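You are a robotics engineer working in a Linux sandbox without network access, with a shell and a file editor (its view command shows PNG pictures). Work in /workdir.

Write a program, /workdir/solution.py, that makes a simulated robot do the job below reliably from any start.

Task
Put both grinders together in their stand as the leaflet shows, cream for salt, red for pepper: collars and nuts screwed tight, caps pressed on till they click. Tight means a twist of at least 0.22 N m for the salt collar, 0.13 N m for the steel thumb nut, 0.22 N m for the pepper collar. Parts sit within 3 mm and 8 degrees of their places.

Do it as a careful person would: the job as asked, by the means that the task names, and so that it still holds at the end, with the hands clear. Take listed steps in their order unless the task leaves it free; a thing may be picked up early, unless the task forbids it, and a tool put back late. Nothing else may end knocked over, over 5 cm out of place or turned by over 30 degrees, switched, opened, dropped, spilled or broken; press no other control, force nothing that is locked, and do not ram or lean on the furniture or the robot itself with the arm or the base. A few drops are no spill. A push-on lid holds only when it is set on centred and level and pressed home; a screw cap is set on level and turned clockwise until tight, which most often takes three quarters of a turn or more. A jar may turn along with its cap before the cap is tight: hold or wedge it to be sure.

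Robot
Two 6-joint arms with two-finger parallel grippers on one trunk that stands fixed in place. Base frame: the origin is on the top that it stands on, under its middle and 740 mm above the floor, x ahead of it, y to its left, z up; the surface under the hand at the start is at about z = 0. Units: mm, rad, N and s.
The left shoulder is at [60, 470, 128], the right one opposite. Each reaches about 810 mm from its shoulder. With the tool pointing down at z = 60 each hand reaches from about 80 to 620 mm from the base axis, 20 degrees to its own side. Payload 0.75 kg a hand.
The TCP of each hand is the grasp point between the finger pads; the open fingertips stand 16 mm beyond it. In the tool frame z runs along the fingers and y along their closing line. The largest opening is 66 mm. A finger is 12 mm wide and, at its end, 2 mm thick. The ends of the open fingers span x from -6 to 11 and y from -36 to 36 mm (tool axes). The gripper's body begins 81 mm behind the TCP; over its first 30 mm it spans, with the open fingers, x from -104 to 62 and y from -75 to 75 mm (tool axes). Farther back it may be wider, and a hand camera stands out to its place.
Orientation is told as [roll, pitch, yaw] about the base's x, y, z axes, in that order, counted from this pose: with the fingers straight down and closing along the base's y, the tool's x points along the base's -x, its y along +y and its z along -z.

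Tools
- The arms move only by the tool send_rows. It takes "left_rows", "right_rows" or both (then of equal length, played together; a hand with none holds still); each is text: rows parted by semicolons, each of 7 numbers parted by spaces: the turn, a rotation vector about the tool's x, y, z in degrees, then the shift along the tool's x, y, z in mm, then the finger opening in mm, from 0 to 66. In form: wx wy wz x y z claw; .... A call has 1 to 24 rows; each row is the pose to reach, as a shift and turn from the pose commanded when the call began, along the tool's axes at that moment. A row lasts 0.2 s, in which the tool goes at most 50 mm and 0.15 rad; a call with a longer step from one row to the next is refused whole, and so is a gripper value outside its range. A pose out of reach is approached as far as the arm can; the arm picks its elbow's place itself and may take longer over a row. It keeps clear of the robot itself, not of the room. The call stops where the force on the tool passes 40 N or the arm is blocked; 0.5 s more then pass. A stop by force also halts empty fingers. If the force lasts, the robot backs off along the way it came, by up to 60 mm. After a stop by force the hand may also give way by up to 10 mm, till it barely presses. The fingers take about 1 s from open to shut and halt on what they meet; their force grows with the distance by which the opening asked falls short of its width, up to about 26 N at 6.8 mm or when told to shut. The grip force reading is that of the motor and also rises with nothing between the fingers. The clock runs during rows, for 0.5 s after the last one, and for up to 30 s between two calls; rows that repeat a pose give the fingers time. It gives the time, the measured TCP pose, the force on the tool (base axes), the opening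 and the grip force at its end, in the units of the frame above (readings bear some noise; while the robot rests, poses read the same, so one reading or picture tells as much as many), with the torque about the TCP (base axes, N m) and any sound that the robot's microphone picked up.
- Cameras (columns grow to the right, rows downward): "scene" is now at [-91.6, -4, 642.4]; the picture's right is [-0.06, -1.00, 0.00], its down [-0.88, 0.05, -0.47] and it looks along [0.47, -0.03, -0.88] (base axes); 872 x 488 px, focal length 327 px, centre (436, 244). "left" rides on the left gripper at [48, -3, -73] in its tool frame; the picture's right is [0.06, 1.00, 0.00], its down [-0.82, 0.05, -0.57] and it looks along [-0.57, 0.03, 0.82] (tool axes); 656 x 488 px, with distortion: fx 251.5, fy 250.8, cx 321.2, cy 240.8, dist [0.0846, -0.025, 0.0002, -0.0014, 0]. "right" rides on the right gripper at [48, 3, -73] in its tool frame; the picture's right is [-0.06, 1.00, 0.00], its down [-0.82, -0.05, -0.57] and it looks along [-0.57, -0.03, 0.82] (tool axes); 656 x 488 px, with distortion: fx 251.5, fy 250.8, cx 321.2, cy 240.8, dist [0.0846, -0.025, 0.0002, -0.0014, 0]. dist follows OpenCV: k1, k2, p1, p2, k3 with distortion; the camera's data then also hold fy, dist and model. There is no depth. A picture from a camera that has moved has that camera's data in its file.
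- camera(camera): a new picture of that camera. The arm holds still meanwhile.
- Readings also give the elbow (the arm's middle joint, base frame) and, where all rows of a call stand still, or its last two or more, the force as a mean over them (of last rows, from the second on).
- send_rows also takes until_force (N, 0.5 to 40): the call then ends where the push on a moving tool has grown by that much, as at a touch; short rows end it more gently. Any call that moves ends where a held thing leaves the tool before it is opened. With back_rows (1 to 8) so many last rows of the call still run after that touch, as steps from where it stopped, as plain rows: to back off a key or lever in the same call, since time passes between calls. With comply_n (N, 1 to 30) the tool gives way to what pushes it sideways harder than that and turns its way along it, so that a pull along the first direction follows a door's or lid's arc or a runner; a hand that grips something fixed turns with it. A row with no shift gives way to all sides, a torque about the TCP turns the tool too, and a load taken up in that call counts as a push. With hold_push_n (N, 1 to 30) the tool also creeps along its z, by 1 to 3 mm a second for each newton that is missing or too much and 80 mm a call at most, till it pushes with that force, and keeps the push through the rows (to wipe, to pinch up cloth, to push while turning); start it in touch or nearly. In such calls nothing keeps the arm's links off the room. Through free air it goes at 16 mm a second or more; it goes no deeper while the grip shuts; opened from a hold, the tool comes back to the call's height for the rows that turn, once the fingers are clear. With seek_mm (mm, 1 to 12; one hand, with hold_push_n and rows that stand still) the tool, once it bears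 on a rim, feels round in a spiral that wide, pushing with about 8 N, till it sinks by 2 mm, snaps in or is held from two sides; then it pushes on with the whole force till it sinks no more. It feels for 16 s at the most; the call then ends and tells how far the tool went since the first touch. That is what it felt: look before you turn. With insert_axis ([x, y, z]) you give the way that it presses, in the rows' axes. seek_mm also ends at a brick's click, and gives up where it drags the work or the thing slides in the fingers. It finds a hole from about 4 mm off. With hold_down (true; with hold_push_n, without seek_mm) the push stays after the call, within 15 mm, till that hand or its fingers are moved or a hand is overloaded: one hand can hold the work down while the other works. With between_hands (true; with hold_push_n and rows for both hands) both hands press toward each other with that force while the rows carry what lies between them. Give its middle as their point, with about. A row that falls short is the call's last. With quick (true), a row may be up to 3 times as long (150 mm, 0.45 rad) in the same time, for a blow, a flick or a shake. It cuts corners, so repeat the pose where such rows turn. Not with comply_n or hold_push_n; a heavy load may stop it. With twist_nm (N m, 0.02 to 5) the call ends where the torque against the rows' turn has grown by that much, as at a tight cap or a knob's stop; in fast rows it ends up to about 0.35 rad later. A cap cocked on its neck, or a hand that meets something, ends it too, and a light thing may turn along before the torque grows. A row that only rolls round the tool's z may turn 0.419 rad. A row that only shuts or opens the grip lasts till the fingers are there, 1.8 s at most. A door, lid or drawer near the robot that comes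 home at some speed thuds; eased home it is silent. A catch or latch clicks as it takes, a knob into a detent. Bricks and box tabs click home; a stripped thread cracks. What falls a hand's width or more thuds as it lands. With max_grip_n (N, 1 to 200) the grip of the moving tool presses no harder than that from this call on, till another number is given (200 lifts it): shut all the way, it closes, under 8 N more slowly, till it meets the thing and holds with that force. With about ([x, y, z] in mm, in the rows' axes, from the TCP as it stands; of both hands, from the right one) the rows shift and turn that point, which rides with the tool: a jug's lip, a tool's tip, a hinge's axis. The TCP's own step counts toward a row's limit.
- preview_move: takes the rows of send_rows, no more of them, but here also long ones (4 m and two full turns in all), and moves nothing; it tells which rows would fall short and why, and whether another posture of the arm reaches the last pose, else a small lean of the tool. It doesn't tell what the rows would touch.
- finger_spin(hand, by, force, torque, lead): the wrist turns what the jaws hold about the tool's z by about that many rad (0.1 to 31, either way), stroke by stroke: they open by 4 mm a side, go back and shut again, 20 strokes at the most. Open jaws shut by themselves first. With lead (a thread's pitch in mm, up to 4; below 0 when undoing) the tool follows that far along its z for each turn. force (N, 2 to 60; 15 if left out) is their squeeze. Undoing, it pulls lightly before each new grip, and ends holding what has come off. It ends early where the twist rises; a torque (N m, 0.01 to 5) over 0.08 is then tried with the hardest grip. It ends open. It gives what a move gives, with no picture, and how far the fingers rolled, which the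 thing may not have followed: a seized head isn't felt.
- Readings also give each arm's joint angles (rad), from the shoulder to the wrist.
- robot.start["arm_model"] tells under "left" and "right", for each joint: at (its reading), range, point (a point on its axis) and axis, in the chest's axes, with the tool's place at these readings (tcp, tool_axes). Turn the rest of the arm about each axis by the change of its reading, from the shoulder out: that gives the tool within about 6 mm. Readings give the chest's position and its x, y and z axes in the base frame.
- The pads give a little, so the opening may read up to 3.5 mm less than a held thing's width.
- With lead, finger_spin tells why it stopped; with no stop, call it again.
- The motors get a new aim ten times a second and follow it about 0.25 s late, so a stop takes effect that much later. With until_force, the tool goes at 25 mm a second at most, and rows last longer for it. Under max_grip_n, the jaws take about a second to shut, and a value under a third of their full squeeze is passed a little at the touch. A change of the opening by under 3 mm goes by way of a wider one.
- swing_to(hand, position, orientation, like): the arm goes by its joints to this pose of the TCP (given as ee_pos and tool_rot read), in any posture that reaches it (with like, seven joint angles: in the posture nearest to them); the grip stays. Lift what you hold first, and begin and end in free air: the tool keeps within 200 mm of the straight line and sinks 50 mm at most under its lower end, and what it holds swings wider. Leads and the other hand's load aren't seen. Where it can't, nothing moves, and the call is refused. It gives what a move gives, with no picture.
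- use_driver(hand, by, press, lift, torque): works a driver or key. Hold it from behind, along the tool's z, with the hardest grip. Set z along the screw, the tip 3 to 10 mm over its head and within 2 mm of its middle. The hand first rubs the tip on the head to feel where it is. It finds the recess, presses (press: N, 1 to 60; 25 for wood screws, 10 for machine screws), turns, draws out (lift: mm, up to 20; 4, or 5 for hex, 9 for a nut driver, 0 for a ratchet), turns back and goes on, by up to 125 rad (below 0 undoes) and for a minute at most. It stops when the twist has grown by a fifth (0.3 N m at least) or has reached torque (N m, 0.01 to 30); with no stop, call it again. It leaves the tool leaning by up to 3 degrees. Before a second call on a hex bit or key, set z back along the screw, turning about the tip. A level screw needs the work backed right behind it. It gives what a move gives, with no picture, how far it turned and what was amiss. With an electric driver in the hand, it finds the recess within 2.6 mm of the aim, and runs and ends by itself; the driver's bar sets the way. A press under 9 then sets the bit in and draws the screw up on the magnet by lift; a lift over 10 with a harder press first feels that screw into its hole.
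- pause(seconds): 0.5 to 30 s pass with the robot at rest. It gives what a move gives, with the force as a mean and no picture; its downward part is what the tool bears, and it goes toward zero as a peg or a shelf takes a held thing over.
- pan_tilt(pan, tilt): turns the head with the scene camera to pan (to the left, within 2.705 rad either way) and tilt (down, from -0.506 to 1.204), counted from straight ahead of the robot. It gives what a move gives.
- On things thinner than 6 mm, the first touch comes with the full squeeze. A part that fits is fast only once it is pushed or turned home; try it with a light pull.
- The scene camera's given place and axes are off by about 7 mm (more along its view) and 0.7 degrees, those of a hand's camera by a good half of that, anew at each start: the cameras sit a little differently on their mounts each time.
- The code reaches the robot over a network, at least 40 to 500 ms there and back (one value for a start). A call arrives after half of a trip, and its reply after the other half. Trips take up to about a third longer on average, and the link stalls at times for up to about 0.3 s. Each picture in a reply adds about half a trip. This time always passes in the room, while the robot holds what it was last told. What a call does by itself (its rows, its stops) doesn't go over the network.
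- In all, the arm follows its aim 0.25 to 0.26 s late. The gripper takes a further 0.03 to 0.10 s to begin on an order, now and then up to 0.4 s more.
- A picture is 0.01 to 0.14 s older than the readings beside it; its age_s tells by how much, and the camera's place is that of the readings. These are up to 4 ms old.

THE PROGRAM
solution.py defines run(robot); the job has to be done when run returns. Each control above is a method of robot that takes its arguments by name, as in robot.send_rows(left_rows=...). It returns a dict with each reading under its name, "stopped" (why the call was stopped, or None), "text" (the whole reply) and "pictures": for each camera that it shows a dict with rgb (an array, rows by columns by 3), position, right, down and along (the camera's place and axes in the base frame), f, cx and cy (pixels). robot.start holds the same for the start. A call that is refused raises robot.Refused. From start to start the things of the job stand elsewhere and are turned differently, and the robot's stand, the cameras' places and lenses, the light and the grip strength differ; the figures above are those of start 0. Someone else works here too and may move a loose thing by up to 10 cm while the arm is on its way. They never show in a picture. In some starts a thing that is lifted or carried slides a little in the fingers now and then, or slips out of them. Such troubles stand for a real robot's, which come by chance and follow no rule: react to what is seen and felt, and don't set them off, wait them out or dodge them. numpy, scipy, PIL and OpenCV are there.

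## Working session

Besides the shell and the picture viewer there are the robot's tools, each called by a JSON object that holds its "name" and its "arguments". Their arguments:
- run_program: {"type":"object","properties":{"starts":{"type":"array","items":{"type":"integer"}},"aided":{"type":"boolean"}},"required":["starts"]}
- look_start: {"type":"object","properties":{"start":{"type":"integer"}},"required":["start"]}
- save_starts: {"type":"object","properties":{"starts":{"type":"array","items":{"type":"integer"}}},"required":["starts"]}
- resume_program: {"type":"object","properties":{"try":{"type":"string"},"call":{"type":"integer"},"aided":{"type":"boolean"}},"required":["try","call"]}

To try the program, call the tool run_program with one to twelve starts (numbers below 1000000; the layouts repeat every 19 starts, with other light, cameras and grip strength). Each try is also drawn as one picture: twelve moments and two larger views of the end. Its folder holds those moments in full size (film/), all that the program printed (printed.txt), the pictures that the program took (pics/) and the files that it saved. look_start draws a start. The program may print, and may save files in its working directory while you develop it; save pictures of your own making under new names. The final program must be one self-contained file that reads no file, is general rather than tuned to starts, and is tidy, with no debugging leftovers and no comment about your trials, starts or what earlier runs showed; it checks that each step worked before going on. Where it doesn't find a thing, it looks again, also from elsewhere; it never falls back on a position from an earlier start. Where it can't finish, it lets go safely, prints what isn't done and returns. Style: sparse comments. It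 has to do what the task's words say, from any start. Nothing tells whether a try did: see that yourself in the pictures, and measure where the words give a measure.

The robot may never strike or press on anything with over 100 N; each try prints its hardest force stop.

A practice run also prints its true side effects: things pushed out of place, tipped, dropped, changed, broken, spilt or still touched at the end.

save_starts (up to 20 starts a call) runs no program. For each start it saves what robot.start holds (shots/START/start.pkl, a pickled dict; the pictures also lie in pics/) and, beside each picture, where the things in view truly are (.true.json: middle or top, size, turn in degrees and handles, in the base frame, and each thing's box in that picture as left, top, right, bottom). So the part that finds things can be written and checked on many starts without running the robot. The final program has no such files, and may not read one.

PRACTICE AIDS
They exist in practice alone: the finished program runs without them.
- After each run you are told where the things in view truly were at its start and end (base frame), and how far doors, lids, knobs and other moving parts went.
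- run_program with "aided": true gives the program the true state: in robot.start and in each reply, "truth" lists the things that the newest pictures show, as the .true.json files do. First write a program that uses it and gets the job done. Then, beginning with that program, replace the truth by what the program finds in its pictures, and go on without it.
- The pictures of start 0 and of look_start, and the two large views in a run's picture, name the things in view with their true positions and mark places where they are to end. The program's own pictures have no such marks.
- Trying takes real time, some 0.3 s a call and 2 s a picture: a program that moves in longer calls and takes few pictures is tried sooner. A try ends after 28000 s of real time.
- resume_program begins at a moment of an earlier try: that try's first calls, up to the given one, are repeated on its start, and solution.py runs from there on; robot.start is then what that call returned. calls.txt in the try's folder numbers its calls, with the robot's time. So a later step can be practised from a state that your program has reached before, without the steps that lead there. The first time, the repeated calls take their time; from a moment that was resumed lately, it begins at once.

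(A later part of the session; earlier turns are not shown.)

{"name": "run_program", "arguments": {"starts": [13,14,15,16,18,19,20,21,22,23,24,25]}}

```text
start 13: the program ran to its end; ended at 1179 s after 947 calls; force stops 6, the hardest at 60 N; side effects: gr pepper head is still touched; gr pepper washer is still touched; gr pepper nut is still touched; picture: runs/020_start13/film.png
truly, at the start (base frame, mm): grinder stand middle [179.0, -14.0, 15.0], turned -93.0 degrees; rock salt jar middle [254.0, 319.0, 43.0], turned -91.0 degrees; jar seal middle [159.0, 321.0, 13.0], turned -91.0 degrees; burr spring middle [66.0, 165.0, 9.0], turned -91.0 degrees; ring burr middle [141.0, 163.0, 11.0], turned -91.0 degrees; cone burr middle [104.0, 204.0, 11.0], turned -91.0 degrees; salt twist head middle [251.0, 163.0, 21.0], turned -91.0 degrees; nylon washer middle [68.0, 245.0, 13.0], turned -91.0 degrees; peppercorn jar middle [232.0, -349.0, 43.0], turned -92.0 degrees; jar seal middle [137.0, -346.0, 13.0], turned -92.0 degrees; ring burr middle [127.0, -188.0, 11.0], turned -92.0 degrees; cone burr middle [88.0, -226.0, 11.0], turned -92.0 degrees; pepper twist head middle [237.0, -193.0, 21.0], turned -92.0 degrees; nylon washer middle [49.0, -265.0, 13.0], turned -92.0 degrees; salt collar middle [253.0, 241.0, 34.0], turned -91.0 degrees; steel thumb nut middle [69.0, 323.0, 10.0], turned -91.0 degrees
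truly, at the end (base frame, mm): grinder stand middle [179.0, -19.0, 15.0], turned -95.0 degrees; rock salt jar middle [192.0, 32.0, 51.0], turned -139.0 degrees; salt twist head middle [191.0, 31.0, 112.0], turned -154.0 degrees; peppercorn jar middle [239.0, -184.0, 43.0], turned 21.0 degrees; pepper twist head middle [238.0, -185.0, 104.0], turned 144.0 degrees; nylon washer middle [239.0, -185.0, 120.0], turned 154.0 degrees; salt collar middle [192.0, 32.0, 108.0], turned 52.0 degrees; steel thumb nut middle [192.0, 32.0, 135.0], turned -47.0 degrees; salt dust cap middle [168.0, 244.0, 15.0], turned -91.0 degrees; pepper collar middle [239.0, -184.0, 100.0], turned 95.0 degrees; steel thumb nut middle [239.0, -184.0, 127.0], turned 91.0 degrees; pepper dust cap middle [151.0, -267.0, 15.0], turned -92.0 degrees; salt parts tray middle [163.0, 244.0, 6.0], turned -91.0 degrees; pepper parts tray middle [146.0, -266.0, 6.0], turned -92.0 degrees; grinder leaflet middle [498.0, -2.0, 133.0], turned -94.0 degrees; blue napkin middle [465.0, 555.0, 22.0], its own corners [[455.0, 601.0, 1.0], [364.0, 583.0, 27.0], [410.0, 517.0, 1.0], [545.0, 565.0, 31.0]], 25% lying open
Stopped: the right arm was stopped
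While drawing back: the right arm was stopped.
While drawing back: the right arm was stopped.
salt ['cap']
pepper ['nut', 'cap']

start 14: the program ran to its end; ended at 1269 s after 1240 calls; force stops 0; side effects: none; picture: runs/020_start14/film.png
truly, at the start (base frame, mm): grinder stand middle [203.0, -26.0, 15.0], turned -83.0 degrees; rock salt jar middle [253.0, 316.0, 43.0], turned -93.0 degrees; jar seal middle [158.0, 321.0, 13.0], turned -93.0 degrees; burr spring middle [60.0, 168.0, 9.0], turned -93.0 degrees; ring burr middle [135.0, 164.0, 11.0], turned -93.0 degrees; cone burr middle [99.0, 206.0, 11.0], turned -93.0 degrees; salt twist head middle [244.0, 160.0, 21.0], turned -93.0 degrees; nylon washer middle [64.0, 248.0, 13.0], turned -93.0 degrees; peppercorn jar middle [250.0, -358.0, 43.0], turned -90.0 degrees; jar seal middle [155.0, -358.0, 13.0], turned -90.0 degrees; burr spring middle [65.0, -200.0, 9.0], turned -90.0 degrees; ring burr middle [140.0, -200.0, 11.0], turned -90.0 degrees; cone burr middle [102.0, -240.0, 11.0], turned -90.0 degrees; pepper twist head middle [250.0, -202.0, 21.0], turned -90.0 degrees; nylon washer middle [65.0, -280.0, 13.0], turned -90.0 degrees; salt collar middle [249.0, 238.0, 34.0], turned -93.0 degrees
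truly, at the end (base frame, mm): grinder stand middle [204.0, -31.0, 15.0], turned -83.0 degrees; rock salt jar middle [205.0, 22.0, 51.0], turned -73.0 degrees; salt twist head middle [205.0, 21.0, 112.0], turned -158.0 degrees; peppercorn jar middle [218.0, -81.0, 51.0], turned 108.0 degrees; jar seal middle [218.0, -80.0, 76.0], turned 63.0 degrees; pepper twist head middle [218.0, -81.0, 112.0], turned -88.0 degrees; nylon washer middle [219.0, -81.0, 128.0], turned -82.0 degrees; salt collar middle [205.0, 22.0, 108.0], turned 115.0 degrees; steel thumb nut middle [205.0, 22.0, 135.0], turned -98.0 degrees; salt dust cap middle [164.0, 243.0, 15.0], turned -93.0 degrees; pepper collar middle [218.0, -81.0, 108.0], turned -77.0 degrees; steel thumb nut middle [68.0, -365.0, 10.0], turned -89.0 degrees; pepper dust cap middle [166.0, -285.0, 15.0], turned -89.0 degrees; salt parts tray middle [159.0, 244.0, 6.0], turned -93.0 degrees; pepper parts tray middle [161.0, -285.0, 6.0], turned -89.0 degrees; grinder leaflet middle [508.0, -72.0, 133.0], turned -79.0 degrees
Stopped: the right arm was stopped
salt ['cap']
pepper ['nut', 'cap']

start 15: the program ran to its end; ended at 231 s after 203 calls; force stops 0; side effects: none; picture: runs/020_start15/film.png
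truly, at the start (base frame, mm): grinder stand middle [235.0, -10.0, 15.0], turned -80.0 degrees; rock salt jar middle [244.0, 320.0, 43.0], turned -90.0 degrees; jar seal middle [149.0, 319.0, 13.0], turned -90.0 degrees; burr spring middle [60.0, 161.0, 9.0], turned -90.0 degrees; ring burr middle [135.0, 161.0, 11.0], turned -90.0 degrees; cone burr middle [97.0, 201.0, 11.0], turned -90.0 degrees; salt twist head middle [245.0, 164.0, 21.0], turned -90.0 degrees; nylon washer middle [60.0, 241.0, 13.0], turned -90.0 degrees; peppercorn jar middle [250.0, -358.0, 43.0], turned -90.0 degrees; jar seal middle [155.0, -358.0, 13.0], turned -90.0 degrees; burr spring middle [65.0, -200.0, 9.0], turned -90.0 degrees; ring burr middle [140.0, -200.0, 11.0], turned -90.0 degrees; cone burr middle [102.0, -240.0, 11.0], turned -90.0 degrees; pepper twist head middle [250.0, -202.0, 21.0], turned -90.0 degrees; nylon washer middle [65.0, -280.0, 13.0], turned -90.0 degrees; salt collar middle [245.0, 242.0, 34.0], turned -90.0 degrees
truly, at the end (base frame, mm): grinder stand middle [235.0, -10.0, 15.0], turned -80.0 degrees; rock salt jar middle [170.0, 253.0, 30.0], turned -163.0 degrees; jar seal middle [145.0, 322.0, 13.0], turned -86.0 degrees; burr spring middle [60.0, 161.0, 9.0], turned -90.0 degrees; ring burr middle [135.0, 161.0, 11.0], turned -90.0 degrees; cone burr middle [97.0, 201.0, 11.0], turned -90.0 degrees; salt twist head middle [244.0, 161.0, 21.0], turned -90.0 degrees; nylon washer middle [60.0, 241.0, 13.0], turned -90.0 degrees; peppercorn jar middle [250.0, -358.0, 43.0], turned -90.0 degrees; jar seal middle [155.0, -358.0, 13.0], turned -90.0 degrees; burr spring middle [65.0, -200.0, 9.0], turned -90.0 degrees; ring burr middle [140.0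, -200.0, 11.0], turned -90.0 degrees; cone burr middle [102.0, -240.0, 11.0], turned -90.0 degrees; pepper twist head middle [250.0, -202.0, 21.0], turned -90.0 degrees; nylon washer middle [65.0, -280.0, 13.0], turned -90.0 degrees; salt collar middle [266.0, 209.0, 34.0], turned -103.0 degrees
Stopped: the jar cannot be found within reach
salt ['jar', 'seal', 'collar', 'spring', 'ring', 'cone', 'head', 'washer', 'nut', 'cap']
pepper ['jar', 'seal', 'collar', 'spring', 'ring', 'cone', 'head', 'washer', 'nut', 'cap']

start 16: the program ran to its end; ended at 868 s after 824 calls; force stops 0; side effects: none; picture: runs/020_start16/film.png
truly, at the start (base frame, mm): grinder stand middle [180.0, -20.0, 15.0], turned -90.0 degrees; rock salt jar middle [243.0, 310.0, 43.0], turned -90.0 degrees; jar seal middle [148.0, 309.0, 13.0], turned -90.0 degrees; burr spring middle [59.0, 151.0, 9.0], turned -90.0 degrees; ring burr middle [134.0, 151.0, 11.0], turned -90.0 degrees; cone burr middle [95.0, 191.0, 11.0], turned -90.0 degrees; salt twist head middle [244.0, 154.0, 21.0], turned -90.0 degrees; nylon washer middle [58.0, 231.0, 13.0], turned -90.0 degrees; peppercorn jar middle [255.0, -341.0, 43.0], turned -90.0 degrees; jar seal middle [160.0, -342.0, 13.0], turned -90.0 degrees; burr spring middle [69.0, -184.0, 9.0], turned -90.0 degrees; ring burr middle [144.0, -184.0, 11.0], turned -90.0 degrees; cone burr middle [106.0, -224.0, 11.0], turned -90.0 degrees; pepper twist head middle [254.0, -185.0, 21.0], turned -90.0 degrees; nylon washer middle [69.0, -264.0, 13.0], turned -90.0 degrees; salt collar middle [243.0, 232.0, 34.0], turned -90.0 degrees
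truly, at the end (base frame, mm): grinder stand middle [180.0, -17.0, 15.0], turned -90.0 degrees; rock salt jar middle [188.0, 36.0, 51.0], turned -130.0 degrees; salt twist head middle [187.0, 36.0, 112.0], turned -131.0 degrees; peppercorn jar middle [187.0, -68.0, 51.0], turned 94.0 degrees; jar seal middle [187.0, -68.0, 76.0], turned 66.0 degrees; pepper twist head middle [187.0, -69.0, 112.0], turned -88.0 degrees; nylon washer middle [187.0, -69.0, 128.0], turned -85.0 degrees; salt collar middle [188.0, 36.0, 108.0], turned 57.0 degrees; steel thumb nut middle [188.0, 36.0, 135.0], turned -47.0 degrees; salt dust cap middle [158.0, 232.0, 15.0], turned -90.0 degrees; pepper collar middle [187.0, -68.0, 108.0], turned -150.0 degrees; steel thumb nut middle [70.0, -342.0, 10.0], turned -90.0 degrees; pepper dust cap middle [169.0, -264.0, 15.0], turned -90.0 degrees; pepper parts tray middle [164.0, -264.0, 6.0], turned -90.0 degrees; salt parts tray middle [153.0, 232.0, 6.0], turned -90.0 degrees; grinder leaflet middle [448.0, -44.0, 133.0], turned -82.0 degrees
Stopped: the right arm was stopped
salt ['cap']
pepper ['nut', 'cap']

start 18: the program ran to its end; ended at 1216 s after 919 calls; force stops 0; side effects: none; picture: runs/020_start18/film.png
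truly, at the start (base frame, mm): grinder stand middle [180.0, -20.0, 15.0], turned -90.0 degrees; rock salt jar middle [246.0, 301.0, 43.0], turned -94.0 degrees; jar seal middle [151.0, 308.0, 13.0], turned -94.0 degrees; burr spring middle [50.0, 157.0, 9.0], turned -94.0 degrees; ring burr middle [125.0, 152.0, 11.0], turned -94.0 degrees; cone burr middle [90.0, 194.0, 11.0], turned -94.0 degrees; salt twist head middle [234.0, 146.0, 21.0], turned -94.0 degrees; nylon washer middle [56.0, 237.0, 13.0], turned -94.0 degrees; peppercorn jar middle [244.0, -345.0, 43.0], turned -89.0 degrees; jar seal middle [149.0, -348.0, 13.0], turned -89.0 degrees; burr spring middle [55.0, -192.0, 9.0], turned -89.0 degrees; ring burr middle [130.0, -190.0, 11.0], turned -89.0 degrees; cone burr middle [93.0, -231.0, 11.0], turned -89.0 degrees; pepper twist head middle [240.0, -189.0, 21.0], turned -89.0 degrees; nylon washer middle [57.0, -272.0, 13.0], turned -89.0 degrees; salt collar middle [240.0, 224.0, 34.0], turned -94.0 degrees
truly, at the end (base frame, mm): grinder stand middle [185.0, -21.0, 15.0], turned -91.0 degrees; rock salt jar middle [194.0, 32.0, 51.0], turned -161.0 degrees; salt twist head middle [193.0, 32.0, 112.0], turned -145.0 degrees; nylon washer middle [194.0, 31.0, 128.0], turned -142.0 degrees; peppercorn jar middle [193.0, -72.0, 51.0], turned 88.0 degrees; jar seal middle [192.0, -73.0, 76.0], turned 43.0 degrees; pepper twist head middle [193.0, -73.0, 112.0], turned -90.0 degrees; nylon washer middle [192.0, -72.0, 128.0], turned -95.0 degrees; salt collar middle [194.0, 32.0, 108.0], turned 26.0 degrees; steel thumb nut middle [194.0, 32.0, 135.0], turned -50.0 degrees; salt dust cap middle [155.0, 231.0, 15.0], turned -94.0 degrees;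 pepper collar middle [193.0, -72.0, 108.0], turned 168.0 degrees; steel thumb nut middle [59.0, -353.0, 10.0], turned -88.0 degrees; pepper dust cap middle [157.0, -272.0, 15.0], turned -88.0 degrees; salt parts tray middle [150.0, 231.0, 6.0], turned -94.0 degrees; pepper parts tray middle [152.0, -273.0, 6.0], turned -88.0 degrees
Stopped: the right arm was stopped
salt ['cap']
pepper ['nut', 'cap']

start 19: the program ran to its end; ended at 1594 s after 1104 calls; force stops 0; side effects: none; picture: runs/020_start19/film.png
truly, at the start (base frame, mm): grinder stand middle [167.0, -5.0, 15.0], turned -93.0 degrees; rock salt jar middle [243.0, 328.0, 43.0], turned -88.0 degrees; jar seal middle [148.0, 325.0, 13.0], turned -88.0 degrees; ring burr middle [137.0, 167.0, 11.0], turned -88.0 degrees; cone burr middle [98.0, 206.0, 11.0], turned -88.0 degrees; salt twist head middle [247.0, 172.0, 21.0], turned -88.0 degrees; nylon washer middle [60.0, 245.0, 13.0], turned -88.0 degrees; peppercorn jar middle [247.0, -349.0, 43.0], turned -91.0 degrees; jar seal middle [152.0, -347.0, 13.0], turned -91.0 degrees; burr spring middle [64.0, -188.0, 9.0], turned -91.0 degrees; ring burr middle [139.0, -189.0, 11.0], turned -91.0 degrees; cone burr middle [101.0, -228.0, 11.0], turned -91.0 degrees; pepper twist head middle [249.0, -193.0, 21.0], turned -91.0 degrees; nylon washer middle [63.0, -268.0, 13.0], turned -91.0 degrees; salt collar middle [245.0, 250.0, 34.0], turned -88.0 degrees; steel thumb nut middle [58.0, 323.0, 10.0], turned -88.0 degrees
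truly, at the end (base frame, mm): grinder stand middle [168.0, -3.0, 15.0], turned -93.0 degrees; rock salt jar middle [178.0, 47.0, 51.0], turned 100.0 degrees; jar seal middle [177.0, 48.0, 76.0], turned 121.0 degrees; salt twist head middle [177.0, 47.0, 112.0], turned -101.0 degrees; peppercorn jar middle [173.0, -55.0, 51.0], turned -174.0 degrees; jar seal middle [174.0, -56.0, 76.0], turned 95.0 degrees; pepper twist head middle [174.0, -55.0, 112.0], turned -152.0 degrees; nylon washer middle [174.0, -55.0, 128.0], turned -150.0 degrees; salt collar middle [178.0, 47.0, 108.0], turned -74.0 degrees; salt dust cap middle [177.0, 47.0, 137.0], turned -86.0 degrees; pepper collar middle [173.0, -55.0, 108.0], turned -50.0 degrees; steel thumb nut middle [173.0, -55.0, 135.0], turned 139.0 degrees; pepper dust cap middle [174.0, -55.0, 137.0], turned -90.0 degrees; salt parts tray middle [155.0, 249.0, 6.0], turned -89.0 degrees; pepper parts tray middle [162.0, -268.0, 6.0], turned -90.0 degrees; grinder leaflet middle [488.0, -116.0, 133.0], turned -75.0 degrees
salt []
pepper []

start 20: the program ran to its end; ended at 957 s after 860 calls; force stops 0; side effects: none; picture: runs/020_start20/film.png
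truly, at the start (base frame, mm): grinder stand middle [204.0, -29.0, 15.0], turned -79.0 degrees; rock salt jar middle [250.0, 318.0, 43.0], turned -90.0 degrees; jar seal middle [155.0, 318.0, 13.0], turned -90.0 degrees; burr spring middle [65.0, 160.0, 9.0], turned -90.0 degrees; ring burr middle [140.0, 160.0, 11.0], turned -90.0 degrees; cone burr middle [102.0, 200.0, 11.0], turned -90.0 degrees; salt twist head middle [250.0, 162.0, 21.0], turned -90.0 degrees; nylon washer middle [65.0, 240.0, 13.0], turned -90.0 degrees; peppercorn jar middle [250.0, -358.0, 43.0], turned -90.0 degrees; jar seal middle [155.0, -358.0, 13.0], turned -90.0 degrees; burr spring middle [65.0, -200.0, 9.0], turned -90.0 degrees; ring burr middle [140.0, -200.0, 11.0], turned -90.0 degrees; cone burr middle [102.0, -240.0, 11.0], turned -90.0 degrees; pepper twist head middle [250.0, -202.0, 21.0], turned -90.0 degrees; nylon washer middle [65.0, -280.0, 13.0], turned -90.0 degrees; salt collar middle [250.0, 240.0, 34.0], turned -90.0 degrees
truly, at the end (base frame, mm): grinder stand middle [208.0, -40.0, 15.0], turned -81.0 degrees; rock salt jar middle [208.0, 12.0, 51.0], turned 72.0 degrees; salt twist head middle [207.0, 13.0, 112.0], turned -138.0 degrees; peppercorn jar middle [224.0, -90.0, 51.0], turned 113.0 degrees; jar seal middle [224.0, -90.0, 76.0], turned 68.0 degrees; pepper twist head middle [225.0, -89.0, 112.0], turned -90.0 degrees; nylon washer middle [225.0, -90.0, 128.0], turned -79.0 degrees; salt collar middle [208.0, 12.0, 108.0], turned -177.0 degrees; steel thumb nut middle [208.0, 12.0, 135.0], turned -35.0 degrees; salt dust cap middle [165.0, 241.0, 15.0], turned -90.0 degrees; pepper collar middle [224.0, -90.0, 108.0], turned -73.0 degrees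; steel thumb nut middle [66.0, -360.0, 10.0], turned -89.0 degrees; pepper dust cap middle [166.0, -281.0, 15.0], turned -90.0 degrees; salt parts tray middle [160.0, 241.0, 6.0], turned -90.0 degrees; pepper parts tray middle [161.0, -281.0, 6.0], turned -89.0 degrees; grinder leaflet middle [492.0, -31.0, 133.0], turned -97.0 degrees
Stopped: the right arm was stopped
salt ['cap']
pepper ['nut', 'cap']

start 21: the program ran to its end; ended at 1129 s after 861 calls; force stops 0; side effects: none; picture: runs/020_start21/film.png
truly, at the start (base frame, mm): grinder stand middle [195.0, -18.0, 15.0], turned -106.0 degrees; rock salt jar middle [250.0, 318.0, 43.0], turned -90.0 degrees; jar seal middle [155.0, 318.0, 13.0], turned -90.0 degrees; burr spring middle [65.0, 160.0, 9.0], turned -90.0 degrees; ring burr middle [140.0, 160.0, 11.0], turned -90.0 degrees; cone burr middle [102.0, 200.0, 11.0], turned -90.0 degrees; salt twist head middle [250.0, 162.0, 21.0], turned -90.0 degrees; nylon washer middle [65.0, 240.0, 13.0], turned -90.0 degrees; peppercorn jar middle [249.0, -353.0, 43.0], turned -90.0 degrees; jar seal middle [154.0, -353.0, 13.0], turned -90.0 degrees; burr spring middle [65.0, -195.0, 9.0], turned -90.0 degrees; ring burr middle [140.0, -195.0, 11.0], turned -90.0 degrees; cone burr middle [102.0, -235.0, 11.0], turned -90.0 degrees; pepper twist head middle [250.0, -197.0, 21.0], turned -90.0 degrees; nylon washer middle [65.0, -275.0, 13.0], turned -90.0 degrees; salt collar middle [250.0, 240.0, 34.0], turned -90.0 degrees
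truly, at the end (base frame, mm): grinder stand middle [197.0, -20.0, 15.0], turned -107.0 degrees; rock salt jar middle [220.0, 27.0, 51.0], turned -173.0 degrees; salt twist head middle [220.0, 27.0, 112.0], turned -129.0 degrees; peppercorn jar middle [190.0, -72.0, 51.0], turned 165.0 degrees; jar seal middle [190.0, -73.0, 76.0], turned -90.0 degrees; pepper twist head middle [191.0, -73.0, 112.0], turned -90.0 degrees; nylon washer middle [190.0, -72.0, 128.0], turned -88.0 degrees; salt collar middle [220.0, 27.0, 108.0], turned -21.0 degrees; steel thumb nut middle [220.0, 27.0, 135.0], turned -54.0 degrees; salt dust cap middle [165.0, 241.0, 15.0], turned -90.0 degrees; pepper collar middle [190.0, -72.0, 108.0], turned -38.0 degrees; steel thumb nut middle [69.0, -359.0, 10.0], turned -91.0 degrees; pepper dust cap middle [170.0, -282.0, 15.0], turned -91.0 degrees; salt parts tray middle [160.0, 241.0, 6.0], turned -90.0 degrees; pepper parts tray middle [166.0, -283.0, 6.0], turned -91.0 degrees; grinder leaflet middle [522.0, -73.0, 133.0], turned -109.0 degrees
Stopped: the right arm was stopped
salt ['cap']
pepper ['nut', 'cap']

start 22: the program ran to its end; ended at 869 s after 832 calls; force stops 0; side effects: gr salt head is still touched; picture: runs/020_start22/film.png
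truly, at the start (base frame, mm): grinder stand middle [174.0, -14.0, 15.0], turned -77.0 degrees; rock salt jar middle [247.0, 322.0, 43.0], turned -88.0 degrees; jar seal middle [152.0, 319.0, 13.0], turned -88.0 degrees; ring burr middle [142.0, 160.0, 11.0], turned -88.0 degrees; cone burr middle [103.0, 199.0, 11.0], turned -88.0 degrees; salt twist head middle [252.0, 166.0, 21.0], turned -88.0 degrees; nylon washer middle [65.0, 237.0, 13.0], turned -88.0 degrees; peppercorn jar middle [235.0, -353.0, 43.0], turned -90.0 degrees; jar seal middle [140.0, -354.0, 13.0], turned -90.0 degrees; ring burr middle [124.0, -196.0, 11.0], turned -90.0 degrees; cone burr middle [86.0, -236.0, 11.0], turned -90.0 degrees; pepper twist head middle [234.0, -197.0, 21.0], turned -90.0 degrees; nylon washer middle [50.0, -277.0, 13.0], turned -90.0 degrees; salt collar middle [250.0, 244.0, 34.0], turned -88.0 degrees; steel thumb nut middle [62.0, 315.0, 10.0], turned -88.0 degrees; salt dust cap middle [165.0, 241.0, 15.0], turned -88.0 degrees
truly, at the end (base frame, mm): grinder stand middle [176.0, -10.0, 15.0], turned -77.0 degrees; rock salt jar middle [182.0, 237.0, 65.0], turned 53.0 degrees; salt twist head middle [183.0, 238.0, 126.0], turned 83.0 degrees; nylon washer middle [183.0, 237.0, 141.0], turned 84.0 degrees; peppercorn jar middle [195.0, -58.0, 51.0], turned 166.0 degrees; jar seal middle [195.0, -59.0, 76.0], turned 104.0 degrees; pepper twist head middle [196.0, -58.0, 112.0], turned -90.0 degrees; nylon washer middle [195.0, -58.0, 128.0], turned -91.0 degrees; salt collar middle [183.0, 237.0, 122.0], turned -119.0 degrees; steel thumb nut middle [183.0, 237.0, 149.0], turned 161.0 degrees; salt dust cap middle [165.0, 241.0, 15.0], turned -89.0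 degrees; pepper collar middle [195.0, -58.0, 108.0], turned -36.0 degrees; steel thumb nut middle [50.0, -355.0, 10.0], turned -90.0 degrees; pepper dust cap middle [150.0, -276.0, 15.0], turned -90.0 degrees; pepper parts tray middle [145.0, -276.0, 6.0], turned -90.0 degrees; salt parts tray middle [160.0, 242.0, 6.0], turned -88.0 degrees
Stopped: the right arm was stopped
salt ['cap']
pepper ['nut', 'cap']

start 23: the program ran to its end; ended at 464 s after 329 calls; force stops 0; side effects: none; picture: runs/020_start23/film.png
truly, at the start (base frame, mm): grinder stand middle [187.0, -7.0, 15.0], turned -96.0 degrees; rock salt jar middle [250.0, 318.0, 43.0], turned -90.0 degrees; jar seal middle [155.0, 318.0, 13.0], turned -90.0 degrees; burr spring middle [65.0, 160.0, 9.0], turned -90.0 degrees; ring burr middle [140.0, 160.0, 11.0], turned -90.0 degrees; cone burr middle [102.0, 200.0, 11.0], turned -90.0 degrees; salt twist head middle [250.0, 162.0, 21.0], turned -90.0 degrees; nylon washer middle [65.0, 240.0, 13.0], turned -90.0 degrees; peppercorn jar middle [236.0, -348.0, 43.0], turned -92.0 degrees; jar seal middle [141.0, -346.0, 13.0], turned -92.0 degrees; burr spring middle [56.0, -185.0, 9.0], turned -92.0 degrees; ring burr middle [131.0, -187.0, 11.0], turned -92.0 degrees; cone burr middle [92.0, -226.0, 11.0], turned -92.0 degrees; pepper twist head middle [241.0, -193.0, 21.0], turned -92.0 degrees; nylon washer middle [53.0, -265.0, 13.0], turned -92.0 degrees; salt collar middle [250.0, 240.0, 34.0], turned -90.0 degrees
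truly, at the end (base frame, mm): grinder stand middle [190.0, -5.0, 15.0], turned -97.0 degrees; rock salt jar middle [205.0, 45.0, 51.0], turned -90.0 degrees; jar seal middle [206.0, 45.0, 76.0], turned -75.0 degrees; burr spring middle [65.0, 160.0, 9.0], turned -90.0 degrees; ring burr middle [140.0, 160.0, 11.0], turned -90.0 degrees; cone burr middle [102.0, 200.0, 11.0], turned -90.0 degrees; salt twist head middle [250.0, 162.0, 21.0], turned -90.0 degrees; nylon washer middle [65.0, 240.0, 13.0], turned -90.0 degrees; peppercorn jar middle [192.0, -57.0, 51.0], turned -94.0 degrees; jar seal middle [194.0, -57.0, 85.0], turned -134.0 degrees; burr spring middle [56.0, -185.0, 9.0], turned -92.0 degrees; ring burr middle [131.0, -187.0, 11.0], turned -92.0 degrees; cone burr middle [92.0, -226.0, 11.0], turned -92.0 degrees; pepper twist head middle [241.0, -193.0, 21.0], turned -92.0 degrees; nylon washer middle [53.0, -265.0, 13.0], turned -92.0 degrees; salt collar middle [250.0, 240.0, 34.0], turned -90.0 degrees
Stopped: the seal cannot be found within reach
salt ['collar', 'spring', 'ring', 'cone', 'head', 'washer', 'nut', 'cap']
pepper ['seal', 'collar', 'spring', 'ring', 'cone', 'head', 'washer', 'nut', 'cap']

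start 24: the program ran to its end; ended at 994 s after 809 calls; force stops 0; side effects: none; picture: runs/020_start24/film.png
truly, at the start (base frame, mm): grinder stand middle [192.0, -17.0, 15.0], turned -95.0 degrees; rock salt jar middle [241.0, 309.0, 43.0], turned -93.0 degrees; jar seal middle [146.0, 314.0, 13.0], turned -93.0 degrees; ring burr middle [122.0, 157.0, 11.0], turned -93.0 degrees; cone burr middle [86.0, 200.0, 11.0], turned -93.0 degrees; salt twist head middle [232.0, 153.0, 21.0], turned -93.0 degrees; nylon washer middle [52.0, 242.0, 13.0], turned -93.0 degrees; peppercorn jar middle [243.0, -355.0, 43.0], turned -94.0 degrees; jar seal middle [148.0, -348.0, 13.0], turned -94.0 degrees; ring burr middle [144.0, -190.0, 11.0], turned -94.0 degrees; cone burr middle [103.0, -227.0, 11.0], turned -94.0 degrees; pepper twist head middle [253.0, -199.0, 21.0], turned -94.0 degrees; nylon washer middle [64.0, -264.0, 13.0], turned -94.0 degrees; salt collar middle [236.0, 231.0, 34.0], turned -93.0 degrees; steel thumb nut middle [56.0, 319.0, 10.0], turned -93.0 degrees; salt dust cap middle [152.0, 236.0, 15.0], turned -93.0 degrees
truly, at the end (base frame, mm): grinder stand middle [191.0, -19.0, 15.0], turned -95.0 degrees; rock salt jar middle [203.0, 32.0, 51.0], turned -124.0 degrees; jar seal middle [202.0, 31.0, 76.0], turned -122.0 degrees; salt twist head middle [202.0, 32.0, 112.0], turned -120.0 degrees; peppercorn jar middle [195.0, -71.0, 51.0], turned -122.0 degrees; jar seal middle [195.0, -72.0, 76.0], turned -20.0 degrees; pepper twist head middle [195.0, -71.0, 112.0], turned -98.0 degrees; nylon washer middle [195.0, -72.0, 128.0], turned -91.0 degrees; salt collar middle [203.0, 32.0, 108.0], turned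 35.0 degrees; steel thumb nut middle [203.0, 32.0, 135.0], turned -46.0 degrees; salt dust cap middle [152.0, 236.0, 15.0], turned -93.0 degrees; pepper collar middle [195.0, -71.0, 108.0], turned 49.0 degrees; steel thumb nut middle [53.0, -336.0, 10.0], turned -96.0 degrees; pepper dust cap middle [161.0, -270.0, 15.0], turned -97.0 degrees; pepper parts tray middle [155.0, -269.0, 6.0], turned -96.0 degrees; salt parts tray middle [147.0, 237.0, 6.0], turned -93.0 degrees
Stopped: the right arm was stopped
salt ['cap']
pepper ['nut', 'cap']

start 25: the program ran to its end; ended at 992 s after 840 calls; force stops 0; side effects: none; picture: runs/020_start25/film.png
truly, at the start (base frame, mm): grinder stand middle [136.0, -21.0, 15.0], turned -85.0 degrees; rock salt jar middle [244.0, 304.0, 43.0], turned -93.0 degrees; jar seal middle [149.0, 309.0, 13.0], turned -93.0 degrees; ring burr middle [126.0, 152.0, 11.0], turned -93.0 degrees; cone burr middle [90.0, 194.0, 11.0], turned -93.0 degrees; salt twist head middle [236.0, 149.0, 21.0], turned -93.0 degrees; nylon washer middle [55.0, 235.0, 13.0], turned -93.0 degrees; peppercorn jar middle [230.0, -350.0, 43.0], turned -88.0 degrees; jar seal middle [135.0, -353.0, 13.0], turned -88.0 degrees; burr spring middle [40.0, -197.0, 9.0], turned -88.0 degrees; ring burr middle [115.0, -195.0, 11.0], turned -88.0 degrees; cone burr middle [78.0, -236.0, 11.0], turned -88.0 degrees; pepper twist head middle [225.0, -194.0, 21.0], turned -88.0 degrees; nylon washer middle [43.0, -277.0, 13.0], turned -88.0 degrees; salt collar middle [240.0, 226.0, 34.0], turned -93.0 degrees; steel thumb nut middle [59.0, 313.0, 10.0], turned -93.0 degrees
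truly, at the end (base frame, mm): grinder stand middle [139.0, -29.0, 15.0], turned -86.0 degrees; rock salt jar middle [143.0, 24.0, 51.0], turned 152.0 degrees; salt twist head middle [143.0, 24.0, 112.0], turned 171.0 degrees; peppercorn jar middle [151.0, -80.0, 51.0], turned -126.0 degrees; jar seal middle [151.0, -81.0, 76.0], turned 175.0 degrees; pepper twist head middle [151.0, -81.0, 112.0], turned -90.0 degrees; nylon washer middle [152.0, -79.0, 128.0], turned -89.0 degrees; salt collar middle [143.0, 24.0, 108.0], turned -21.0 degrees; steel thumb nut middle [143.0, 24.0, 135.0], turned 168.0 degrees; salt dust cap middle [155.0, 231.0, 15.0], turned -93.0 degrees; pepper collar middle [151.0, -80.0, 108.0], turned 31.0 degrees; steel thumb nut middle [38.0, -348.0, 10.0], turned -89.0 degrees; pepper dust cap middle [138.0, -269.0, 15.0], turned -89.0 degrees; salt parts tray middle [150.0, 232.0, 6.0], turned -93.0 degrees; pepper parts tray middle [133.0, -269.0, 6.0], turned -89.0 degrees; grinder leaflet middle [538.0, -84.0, 133.0], turned -97.0 degrees
Stopped: the right arm was stopped
salt ['cap']
pepper ['nut', 'cap']
```

```bash
cd /workdir; ls; ls runs | tail -15; wc -l src/*.py; cat dev/build.sh
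```

```text
__pycache__
dev
pics
runs
shots
solution.py
src
src_v1
src_v2
start0
017_start8
018_start0
019_start0
020_start13
020_start14
020_start15
020_start16
020_start18
020_start19
020_start20
020_start21
020_start22
020_start23
020_start24
020_start25
  384 src/a_vision.py
  289 src/b_arm.py
  647 src/c_job.py
 1320 total
#!/bin/bash
cd /workdir
(echo "import os; os.environ['OPENBLAS_NUM_THREADS']='1'"; cat src/a_vision.py src/b_arm.py src/c_job.py dev/tail.py dev/$1.py) > solution.py
python3 -m py_compile solution.py
```

```bash
cd /workdir; cat src/b_arm.py
```

```text
class Failed(Exception):
    """A step could not be done."""


def upright(position, yaw=0.):
    return pose(position, turn(Z * yaw) @ DOWN)


def yaw_of(T):
    return float(np.arctan2(-T[1, 0], -T[0, 0]))


class Arm:
    """One arm, moved in true coordinates."""

    JOINTS = [0, 1, 3, 4, 5, 6]
    PLAY = np.array([2, 9, 5, 1.5, 2, 2]) * 1e-3    # a joint trails its command by this much
    SLACK = np.array([3, 4, 1, .7, .7, 5]) * 1e-3     # least move worth turning a joint round for
    GIVE = np.array([2.5, 2.5, 2.5, 10, 10, 0]) * 1e-3   # rad per N m
    # Spread of the errors: joint zeros, bending, tool shift and turn, base shift.
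    DOUBT = np.r_[.015, [.03] * 5, .003, .003, .02, .02, [.7] * 3, [.005] * 3, [1.5] * 3]

    def __init__(self, robot, name):
        self.robot, self.name, self.side = robot, name, 1 if name == 'left' else -1
        model, chest = robot.start['arm_model'][name], np.array(robot.start['chest position'])
        self.zero = np.array(model['at'])[self.JOINTS]
        self.limits = np.array(model['range'])[self.JOINTS]
        self.axes = np.array([axis / norm(axis) for axis in np.array(model['axis'])[self.JOINTS]])
        self.points = np.array(model['point'])[self.JOINTS] + chest
        self.rest = pose(model['tcp'] + chest, Rotation.from_matrix(np.array(model['tool_axes']).T).as_matrix())
        self.given_mount = self.mount = pose(MOUNTS[name][0], Rotation.from_matrix(MOUNTS[name][1]).as_matrix())
        self.error = np.zeros(len(self.DOUBT))
        self.bias = np.zeros(6)
        self.adrift = True
        self.way = np.ones(6)
        self.opening = 66.
        self.held, self.span = None, 0.
        self.clicked = False
        self.read(robot.start)
        self.command = self.q.copy()

    def chain(self, q):
        """Joint axes, points on them and the tool's pose at these joint angles."""
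        T, axes, points = np.eye(4), [], []
        for axis, point, angle in zip(self.axes, self.points, q - self.zero):
            axes.append(T[:3, :3] @ axis)
            points.append(apply(T, point))
            R = turn(axis * angle)
            T = T @ pose(point - R @ point, R)
        return np.array(axes), np.array(points), T @ self.rest

    def jacobian(self, q, at):
        axes, points, _ = self.chain(q)
        return np.r_[np.cross(axes, at - points).T, axes.T]

    def moments(self, q):
        """Rough moment of the arm's weight about each joint, in N m."""
        axes, points, T = self.chain(q)
        masses = np.array([(points[1] + points[2]) / 2, (points[2] + points[4]) / 2, .55 * points[4] + .45 * T[:3, 3]])
        weights = np.array([[0, 0, 0], [8, 7, 9], [0, 7, 9], [0, 0, 9], [0, 0, 9], [0, 0, 0]]) * 1e-3
        return (np.cross(masses - points[:, None], -Z) * axes[:, None] * weights[..., None]).sum((1, 2))

    def true(self, q):
        """Where the tool truly is when the joints read q."""
        e = self.error
        T = self.chain(q + e[:6] + np.r_[0, e[6:10], 0] * self.moments(q))[2]
        return shifted(T @ pose(e[10:13], turn(e[13:16])), e[16:])

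    def joints(self, reading):
        q = self.angles.copy()
        for _ in range(3):
            T = self.chain(q)[2]
            q += np.linalg.solve(self.jacobian(q, T[:3, 3]), gap(reading, T))
        return q

    def solve(self, goal, q, free=np.ones(6, bool), rounds=2):
        """Joint readings for this tool pose; with joints kept still, it leans about the fingertips or the held part's foot."""
        q, weights = q.copy(), np.array([1, 1, 1, 10, 10, 10])
        tips = pose((2, 0, TIP) if self.held is None else self.held.at)
        for _ in range(rounds):
            T = self.true(q) @ tips
            J = self.jacobian(q, T[:3, 3])[:, free]
            q[free] += np.clip(np.linalg.lstsq(J * weights[:, None], gap(goal @ tips, T) * weights, rcond=None)[0], -.5, .5)
        return q

    def read(self, reply):
        self.angles = np.array(reply[self.name + '_joint angles'])[self.JOINTS]
        R = Rotation.from_euler('xyz', reply[self.name + '_tool_rot']).as_matrix() @ DOWN
        self.q = self.joints(pose(reply[self.name + '_ee_pos'], R))
        self.width = reply[self.name + '_grip_width']
        self.force = np.array(reply[self.name + '_ft_force'])
        self.torque = np.array(reply[self.name + '_torque'])
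        self.stopped = reply.get('stopped') or ''
        self.clicked |= bool(re.search('heard:.*(snap|click)', reply.get('text', '')))

    def call(self, control, **arguments):
        try:
            self.read(control(**arguments))
        except self.robot.Refused as why:
            self.adrift = True
            raise Failed(f'a move of the {self.name} arm was refused: {why}')

    @property
    def T(self):
        return self.true(self.q)

    @property
    def lost(self):
        """Whether the held part has left the fingers."""
        return self.held is not None and self.width < self.span - 4

    def look(self):
        view = View(self.robot.camera(camera=self.name)['pictures'][self.name])
        self.q = view.q = self.joints(view.given @ inverse(self.given_mount))
        view.arm = self
        view.mask_fingers(self.mount, self.width)
        view.T = self.T @ self.mount
        return view

    def lag(self, q, way):
        return self.GIVE * self.moments(q) * [0, 1, 1, 1, 0, 0] - self.PLAY * way + self.bias

    def send(self, commands, **options):
        """Plays joint commands as rows; tells whether they ran to their end."""
        for first in range(0, len(commands), 24):
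            origin, rows = inverse(self.chain(self.command)[2]), []
            for self.command in commands[first:first + 24]:
                step = origin @ self.chain(self.command)[2]
                rows.append(' '.join(f'{v:.4f}' for v in (*np.degrees(turn_of(step[:3, :3])), *step[:3, 3], self.opening)))
            if not self.play(rows, **options):
                return False
        return True

    def play(self, rows, **options):
        self.call(self.robot.send_rows, **{self.name + '_rows': '; '.join(rows)}, **options)
        stopped = self.stopped
        trace(self, 'send', len(rows), stopped)  # D
        if stopped: note('STOP', stopped[:90], 'F', self.force, 'T', self.torque * 100)  # D
        if self.lost:
            self.adrift = True
            raise Failed(f'the {self.held.kind} slipped out of the fingers')
        if stopped:
            self.relax()
            self.stopped = stopped
            if not options:
                raise Failed(f'the {self.name} arm was stopped')
        return not stopped

    def go(self, *goals, step=34., free=None, **options):
        """Moves along straight lines through these poses, leading each joint by its play."""
        T, q, path = self.T, self.q, []
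        for goal in goals:
            way = gap(goal, T)
            n = int(np.ceil(max(norm(way[:3]) / step, norm(way[3:]) / .115, 1e-6)))
            shares = list(np.arange(1, n + 1) / n)
            moving = np.ones(6, bool) if free is None else np.isin(np.arange(6), free)
            if goal is goals[-1]:
                if norm(way[:3]) > 8 * n:
                    shares[-1:] = 1 - .4 / n, 1 - .12 / n, 1
                if free is None:
                    moving[:2] = abs(self.solve(goal, q) - q)[:2] > self.SLACK[:2]
            for share in shares:
                q = self.solve(moved(T, share * way), q, moving)
                path.append(q)
            T = goal
        before = stands = self.q
        command, commands = self.command, []
        rest = np.clip(self.q - self.command - self.lag(self.q, self.way), -.008, .008)
        for q in path:
            onward = (q - stands) * self.way > 0
            turns = abs(q - stands) > np.where(onward, 3e-4, self.SLACK)
            rest *= np.where(turns, onward * np.exp(-abs(q - stands) / .15), 1)
            self.way = np.where(turns, np.sign(q - stands), self.way)
            stands = np.where(turns, q, stands)
            last, command = command, np.where(turns, q - self.lag(q, self.way) - rest, command)
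            jump = gap(self.chain(command)[2], self.chain(last)[2])
            commands += list(np.linspace(last, command, 2 + int(max(norm(jump[:3]) / 46, norm(jump[3:]) / .14)))[1:])
        arrived = self.send(commands, **options)
        note('  go', gap(self.T, goals[-1]) * [1, 1, 1, 57, 57, 57], 'dq', (self.q - stands) * 1e3, 'F', self.force, len(commands))  # D
        if arrived:
            self.bias += .15 * np.clip(self.q - stands, -.008, .008) * (abs(stands - before) > .06)
        return arrived

    def swing(self, goal, lead=1):
        """Goes by the joints, which also tells the exact command again."""
        q = self.solve(goal, self.q, rounds=10)
        self.way = lead * np.sign(q - self.q)
        self.command, self.adrift = q - self.lag(q, self.way), False
        T = self.chain(self.command)[2]
        self.call(self.robot.swing_to, hand=self.name, position=T[:3, 3].tolist(),
                  orientation=Rotation.from_matrix(T[:3, :3] @ DOWN).as_euler('xyz').tolist())
        trace(self, 'swing', 0, None)  # D

    def roll(self, angle, step, **options):
        """Turns about the tool's z alone, clockwise from above; tells whether the twist stopped it."""
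        n = int(np.clip(np.ceil(abs(angle) / step), 1, 24))
        sense = np.sign(self.axes[5] @ self.rest[:3, 2]) * np.sign(angle)
        self.command, self.way[5] = self.command + np.eye(6)[5] * sense * abs(angle), sense
        self.play([f'0 0 {np.degrees(angle) * (i + 1) / n:.3f} 0 0 0 {self.opening:.1f}' for i in range(n)], **options)
        return 'torque grew' in self.stopped

    def bear(self, push, rounds):
        """Pushes straight down on what the tool touches."""
        for _ in range(rounds):
            lacking = np.clip(Z * push - self.force, -14, 14)
            if norm(lacking) < 1 + .08 * push:
                break
            torques = -self.jacobian(self.q, apply(self.T, Z * TIP))[:3].T @ lacking * 1e-3
            before, self.way = self.way, np.where(abs(torques) > .7, np.sign(torques), self.way)
            step = self.GIVE * torques + .7 * self.PLAY * (self.way - before)
            self.send([self.command + share * step for share in (.5, 1)])
            note('  bear', self.force, 'for', push, apply(self.T, Z * TIP))  # D

    def relax(self):
        """Takes the load off and learns the command again."""
        self.swing(self.T, 0)

    def take(self, part):
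        self.held, self.span = part.carried(inverse(self.T)), self.width

    def grip(self, opening):
        self.opening = float(np.clip(opening, 0, 66))
        self.send([self.command])

    def loosen(self, room):
        """Lets go of the held part, leaving the fingers free on both sides."""
        self.relax()
        if not self.opening:
            self.held, shut = None, self.width
            self.grip(shut + room)
            if self.width < self.opening - 2.5:
                note('wedged', self.width, self.opening)  # D
                self.grip((shut + self.width) / 2)
                self.go(shifted(self.T, -6 * self.T[:3, 2]))
                self.grip(shut + room)

    def reaches(self, *goals):
        origin, rows, q = inverse(self.chain(self.command)[2]), [], self.q
        for goal in goals:
            q = self.solve(goal, q, rounds=8)
            if norm(gap(goal, self.true(q))[:3]) > 1 or (q < self.limits[:, 0] + .03).any() or (q > self.limits[:, 1] - .03).any():
                return False
            step = origin @ self.chain(q)[2]
            rows.append(' '.join(f'{v:.3f}' for v in (*np.degrees(turn_of(step[:3, :3])), *step[:3, 3], self.opening)))
        text = self.robot.preview_move(**{self.name + '_rows': '; '.join(rows)})['text']
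        if 'fall short' in text: note('preview', goals[-1][:3, 3], yaw_of(goals[-1]), text[28:200])  # D
        return 'fall short' not in text


def calibrate(arms, views, marks):
    """Fits the arms' errors and the landmarks' places to the views; returns each sighting's arm, mark and miss."""
    n = len(Arm.DOUBT)
    first = np.array([mark.at[:2] for mark in marks]).ravel()
    prior = 1 / np.r_[np.tile(Arm.DOUBT, len(arms)), [12.] * len(first)] ** 2
    for reach, depth in ((36, 14), (8, 3), (3, 1.5), (2, 1)):
        sightings = []
        for view in views:
            for i, mark in enumerate(marks):
                middle = mark.point(mark.height / 2)
                if norm(middle - view.eye) < 340 and view.shows(view.project(middle)):
                    seen, score, information = sight([view], mark, reach, depth, [m for m in marks if m is not mark])
                    if score > .4:
                        R, ray = view.T[:3, :3], (middle - view.eye) / norm(middle - view.eye)
                        spread = np.linalg.inv(information + 1e-3 * np.eye(3)) + .04 * np.eye(3) + 2 * np.outer(ray, ray)
                        sightings.append((view, i, apply(inverse(view.T), seen.point(mark.height / 2)), R.T @ np.linalg.inv(spread) @ R))
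        for scale in (100, 30, 10, 5, 3, 3)[0 if depth > 3 else 2:]:
            state = np.r_[np.concatenate([arm.error for arm in arms]), np.array([mark.at[:2] for mark in marks]).ravel() - first]
            H, b, misses = np.diag(prior), -prior * state, []
            for view, i, local, weight in sightings:
                arm, point, R = view.arm, apply(view.T, local), view.T[:3, :3]
                tool, J, k = view.T @ inverse(arm.mount), arm.jacobian(view.q, point)[:3], arms.index(arm) * n
                A = np.zeros((3, len(prior)))
                A[:, k:k + n] = np.c_[J, J[:, 1:5] * arm.moments(view.q)[1:5], tool[:3, :3],
                                      np.cross(tool[:3, :3].T, point - tool[:3, 3]).T, np.eye(3)]
                A[:2, len(arms) * n + 2 * i:][:, :2] = -np.eye(2)
                miss, W = marks[i].point(marks[i].height / 2) - point, R @ weight @ R.T
                misses.append(np.sqrt(miss @ W @ miss))
                W = W / (1 + (misses[-1] / scale) ** 2)
                H, b = H + A.T @ W @ A, b + A.T @ W @ miss
            step = np.linalg.solve(H, b)
            for k, arm in enumerate(arms):
                arm.error = arm.error + step[k * n:k * n + n]
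            for mark, shift in zip(marks, step[len(arms) * n:].reshape(-1, 2)):
                mark.at[:2] += shift
            for view in views:
                view.T = view.arm.true(view.q) @ view.arm.mount
    return [(view.arm, marks[i], miss) for (view, i, _, _), miss in zip(sightings, misses)]
```

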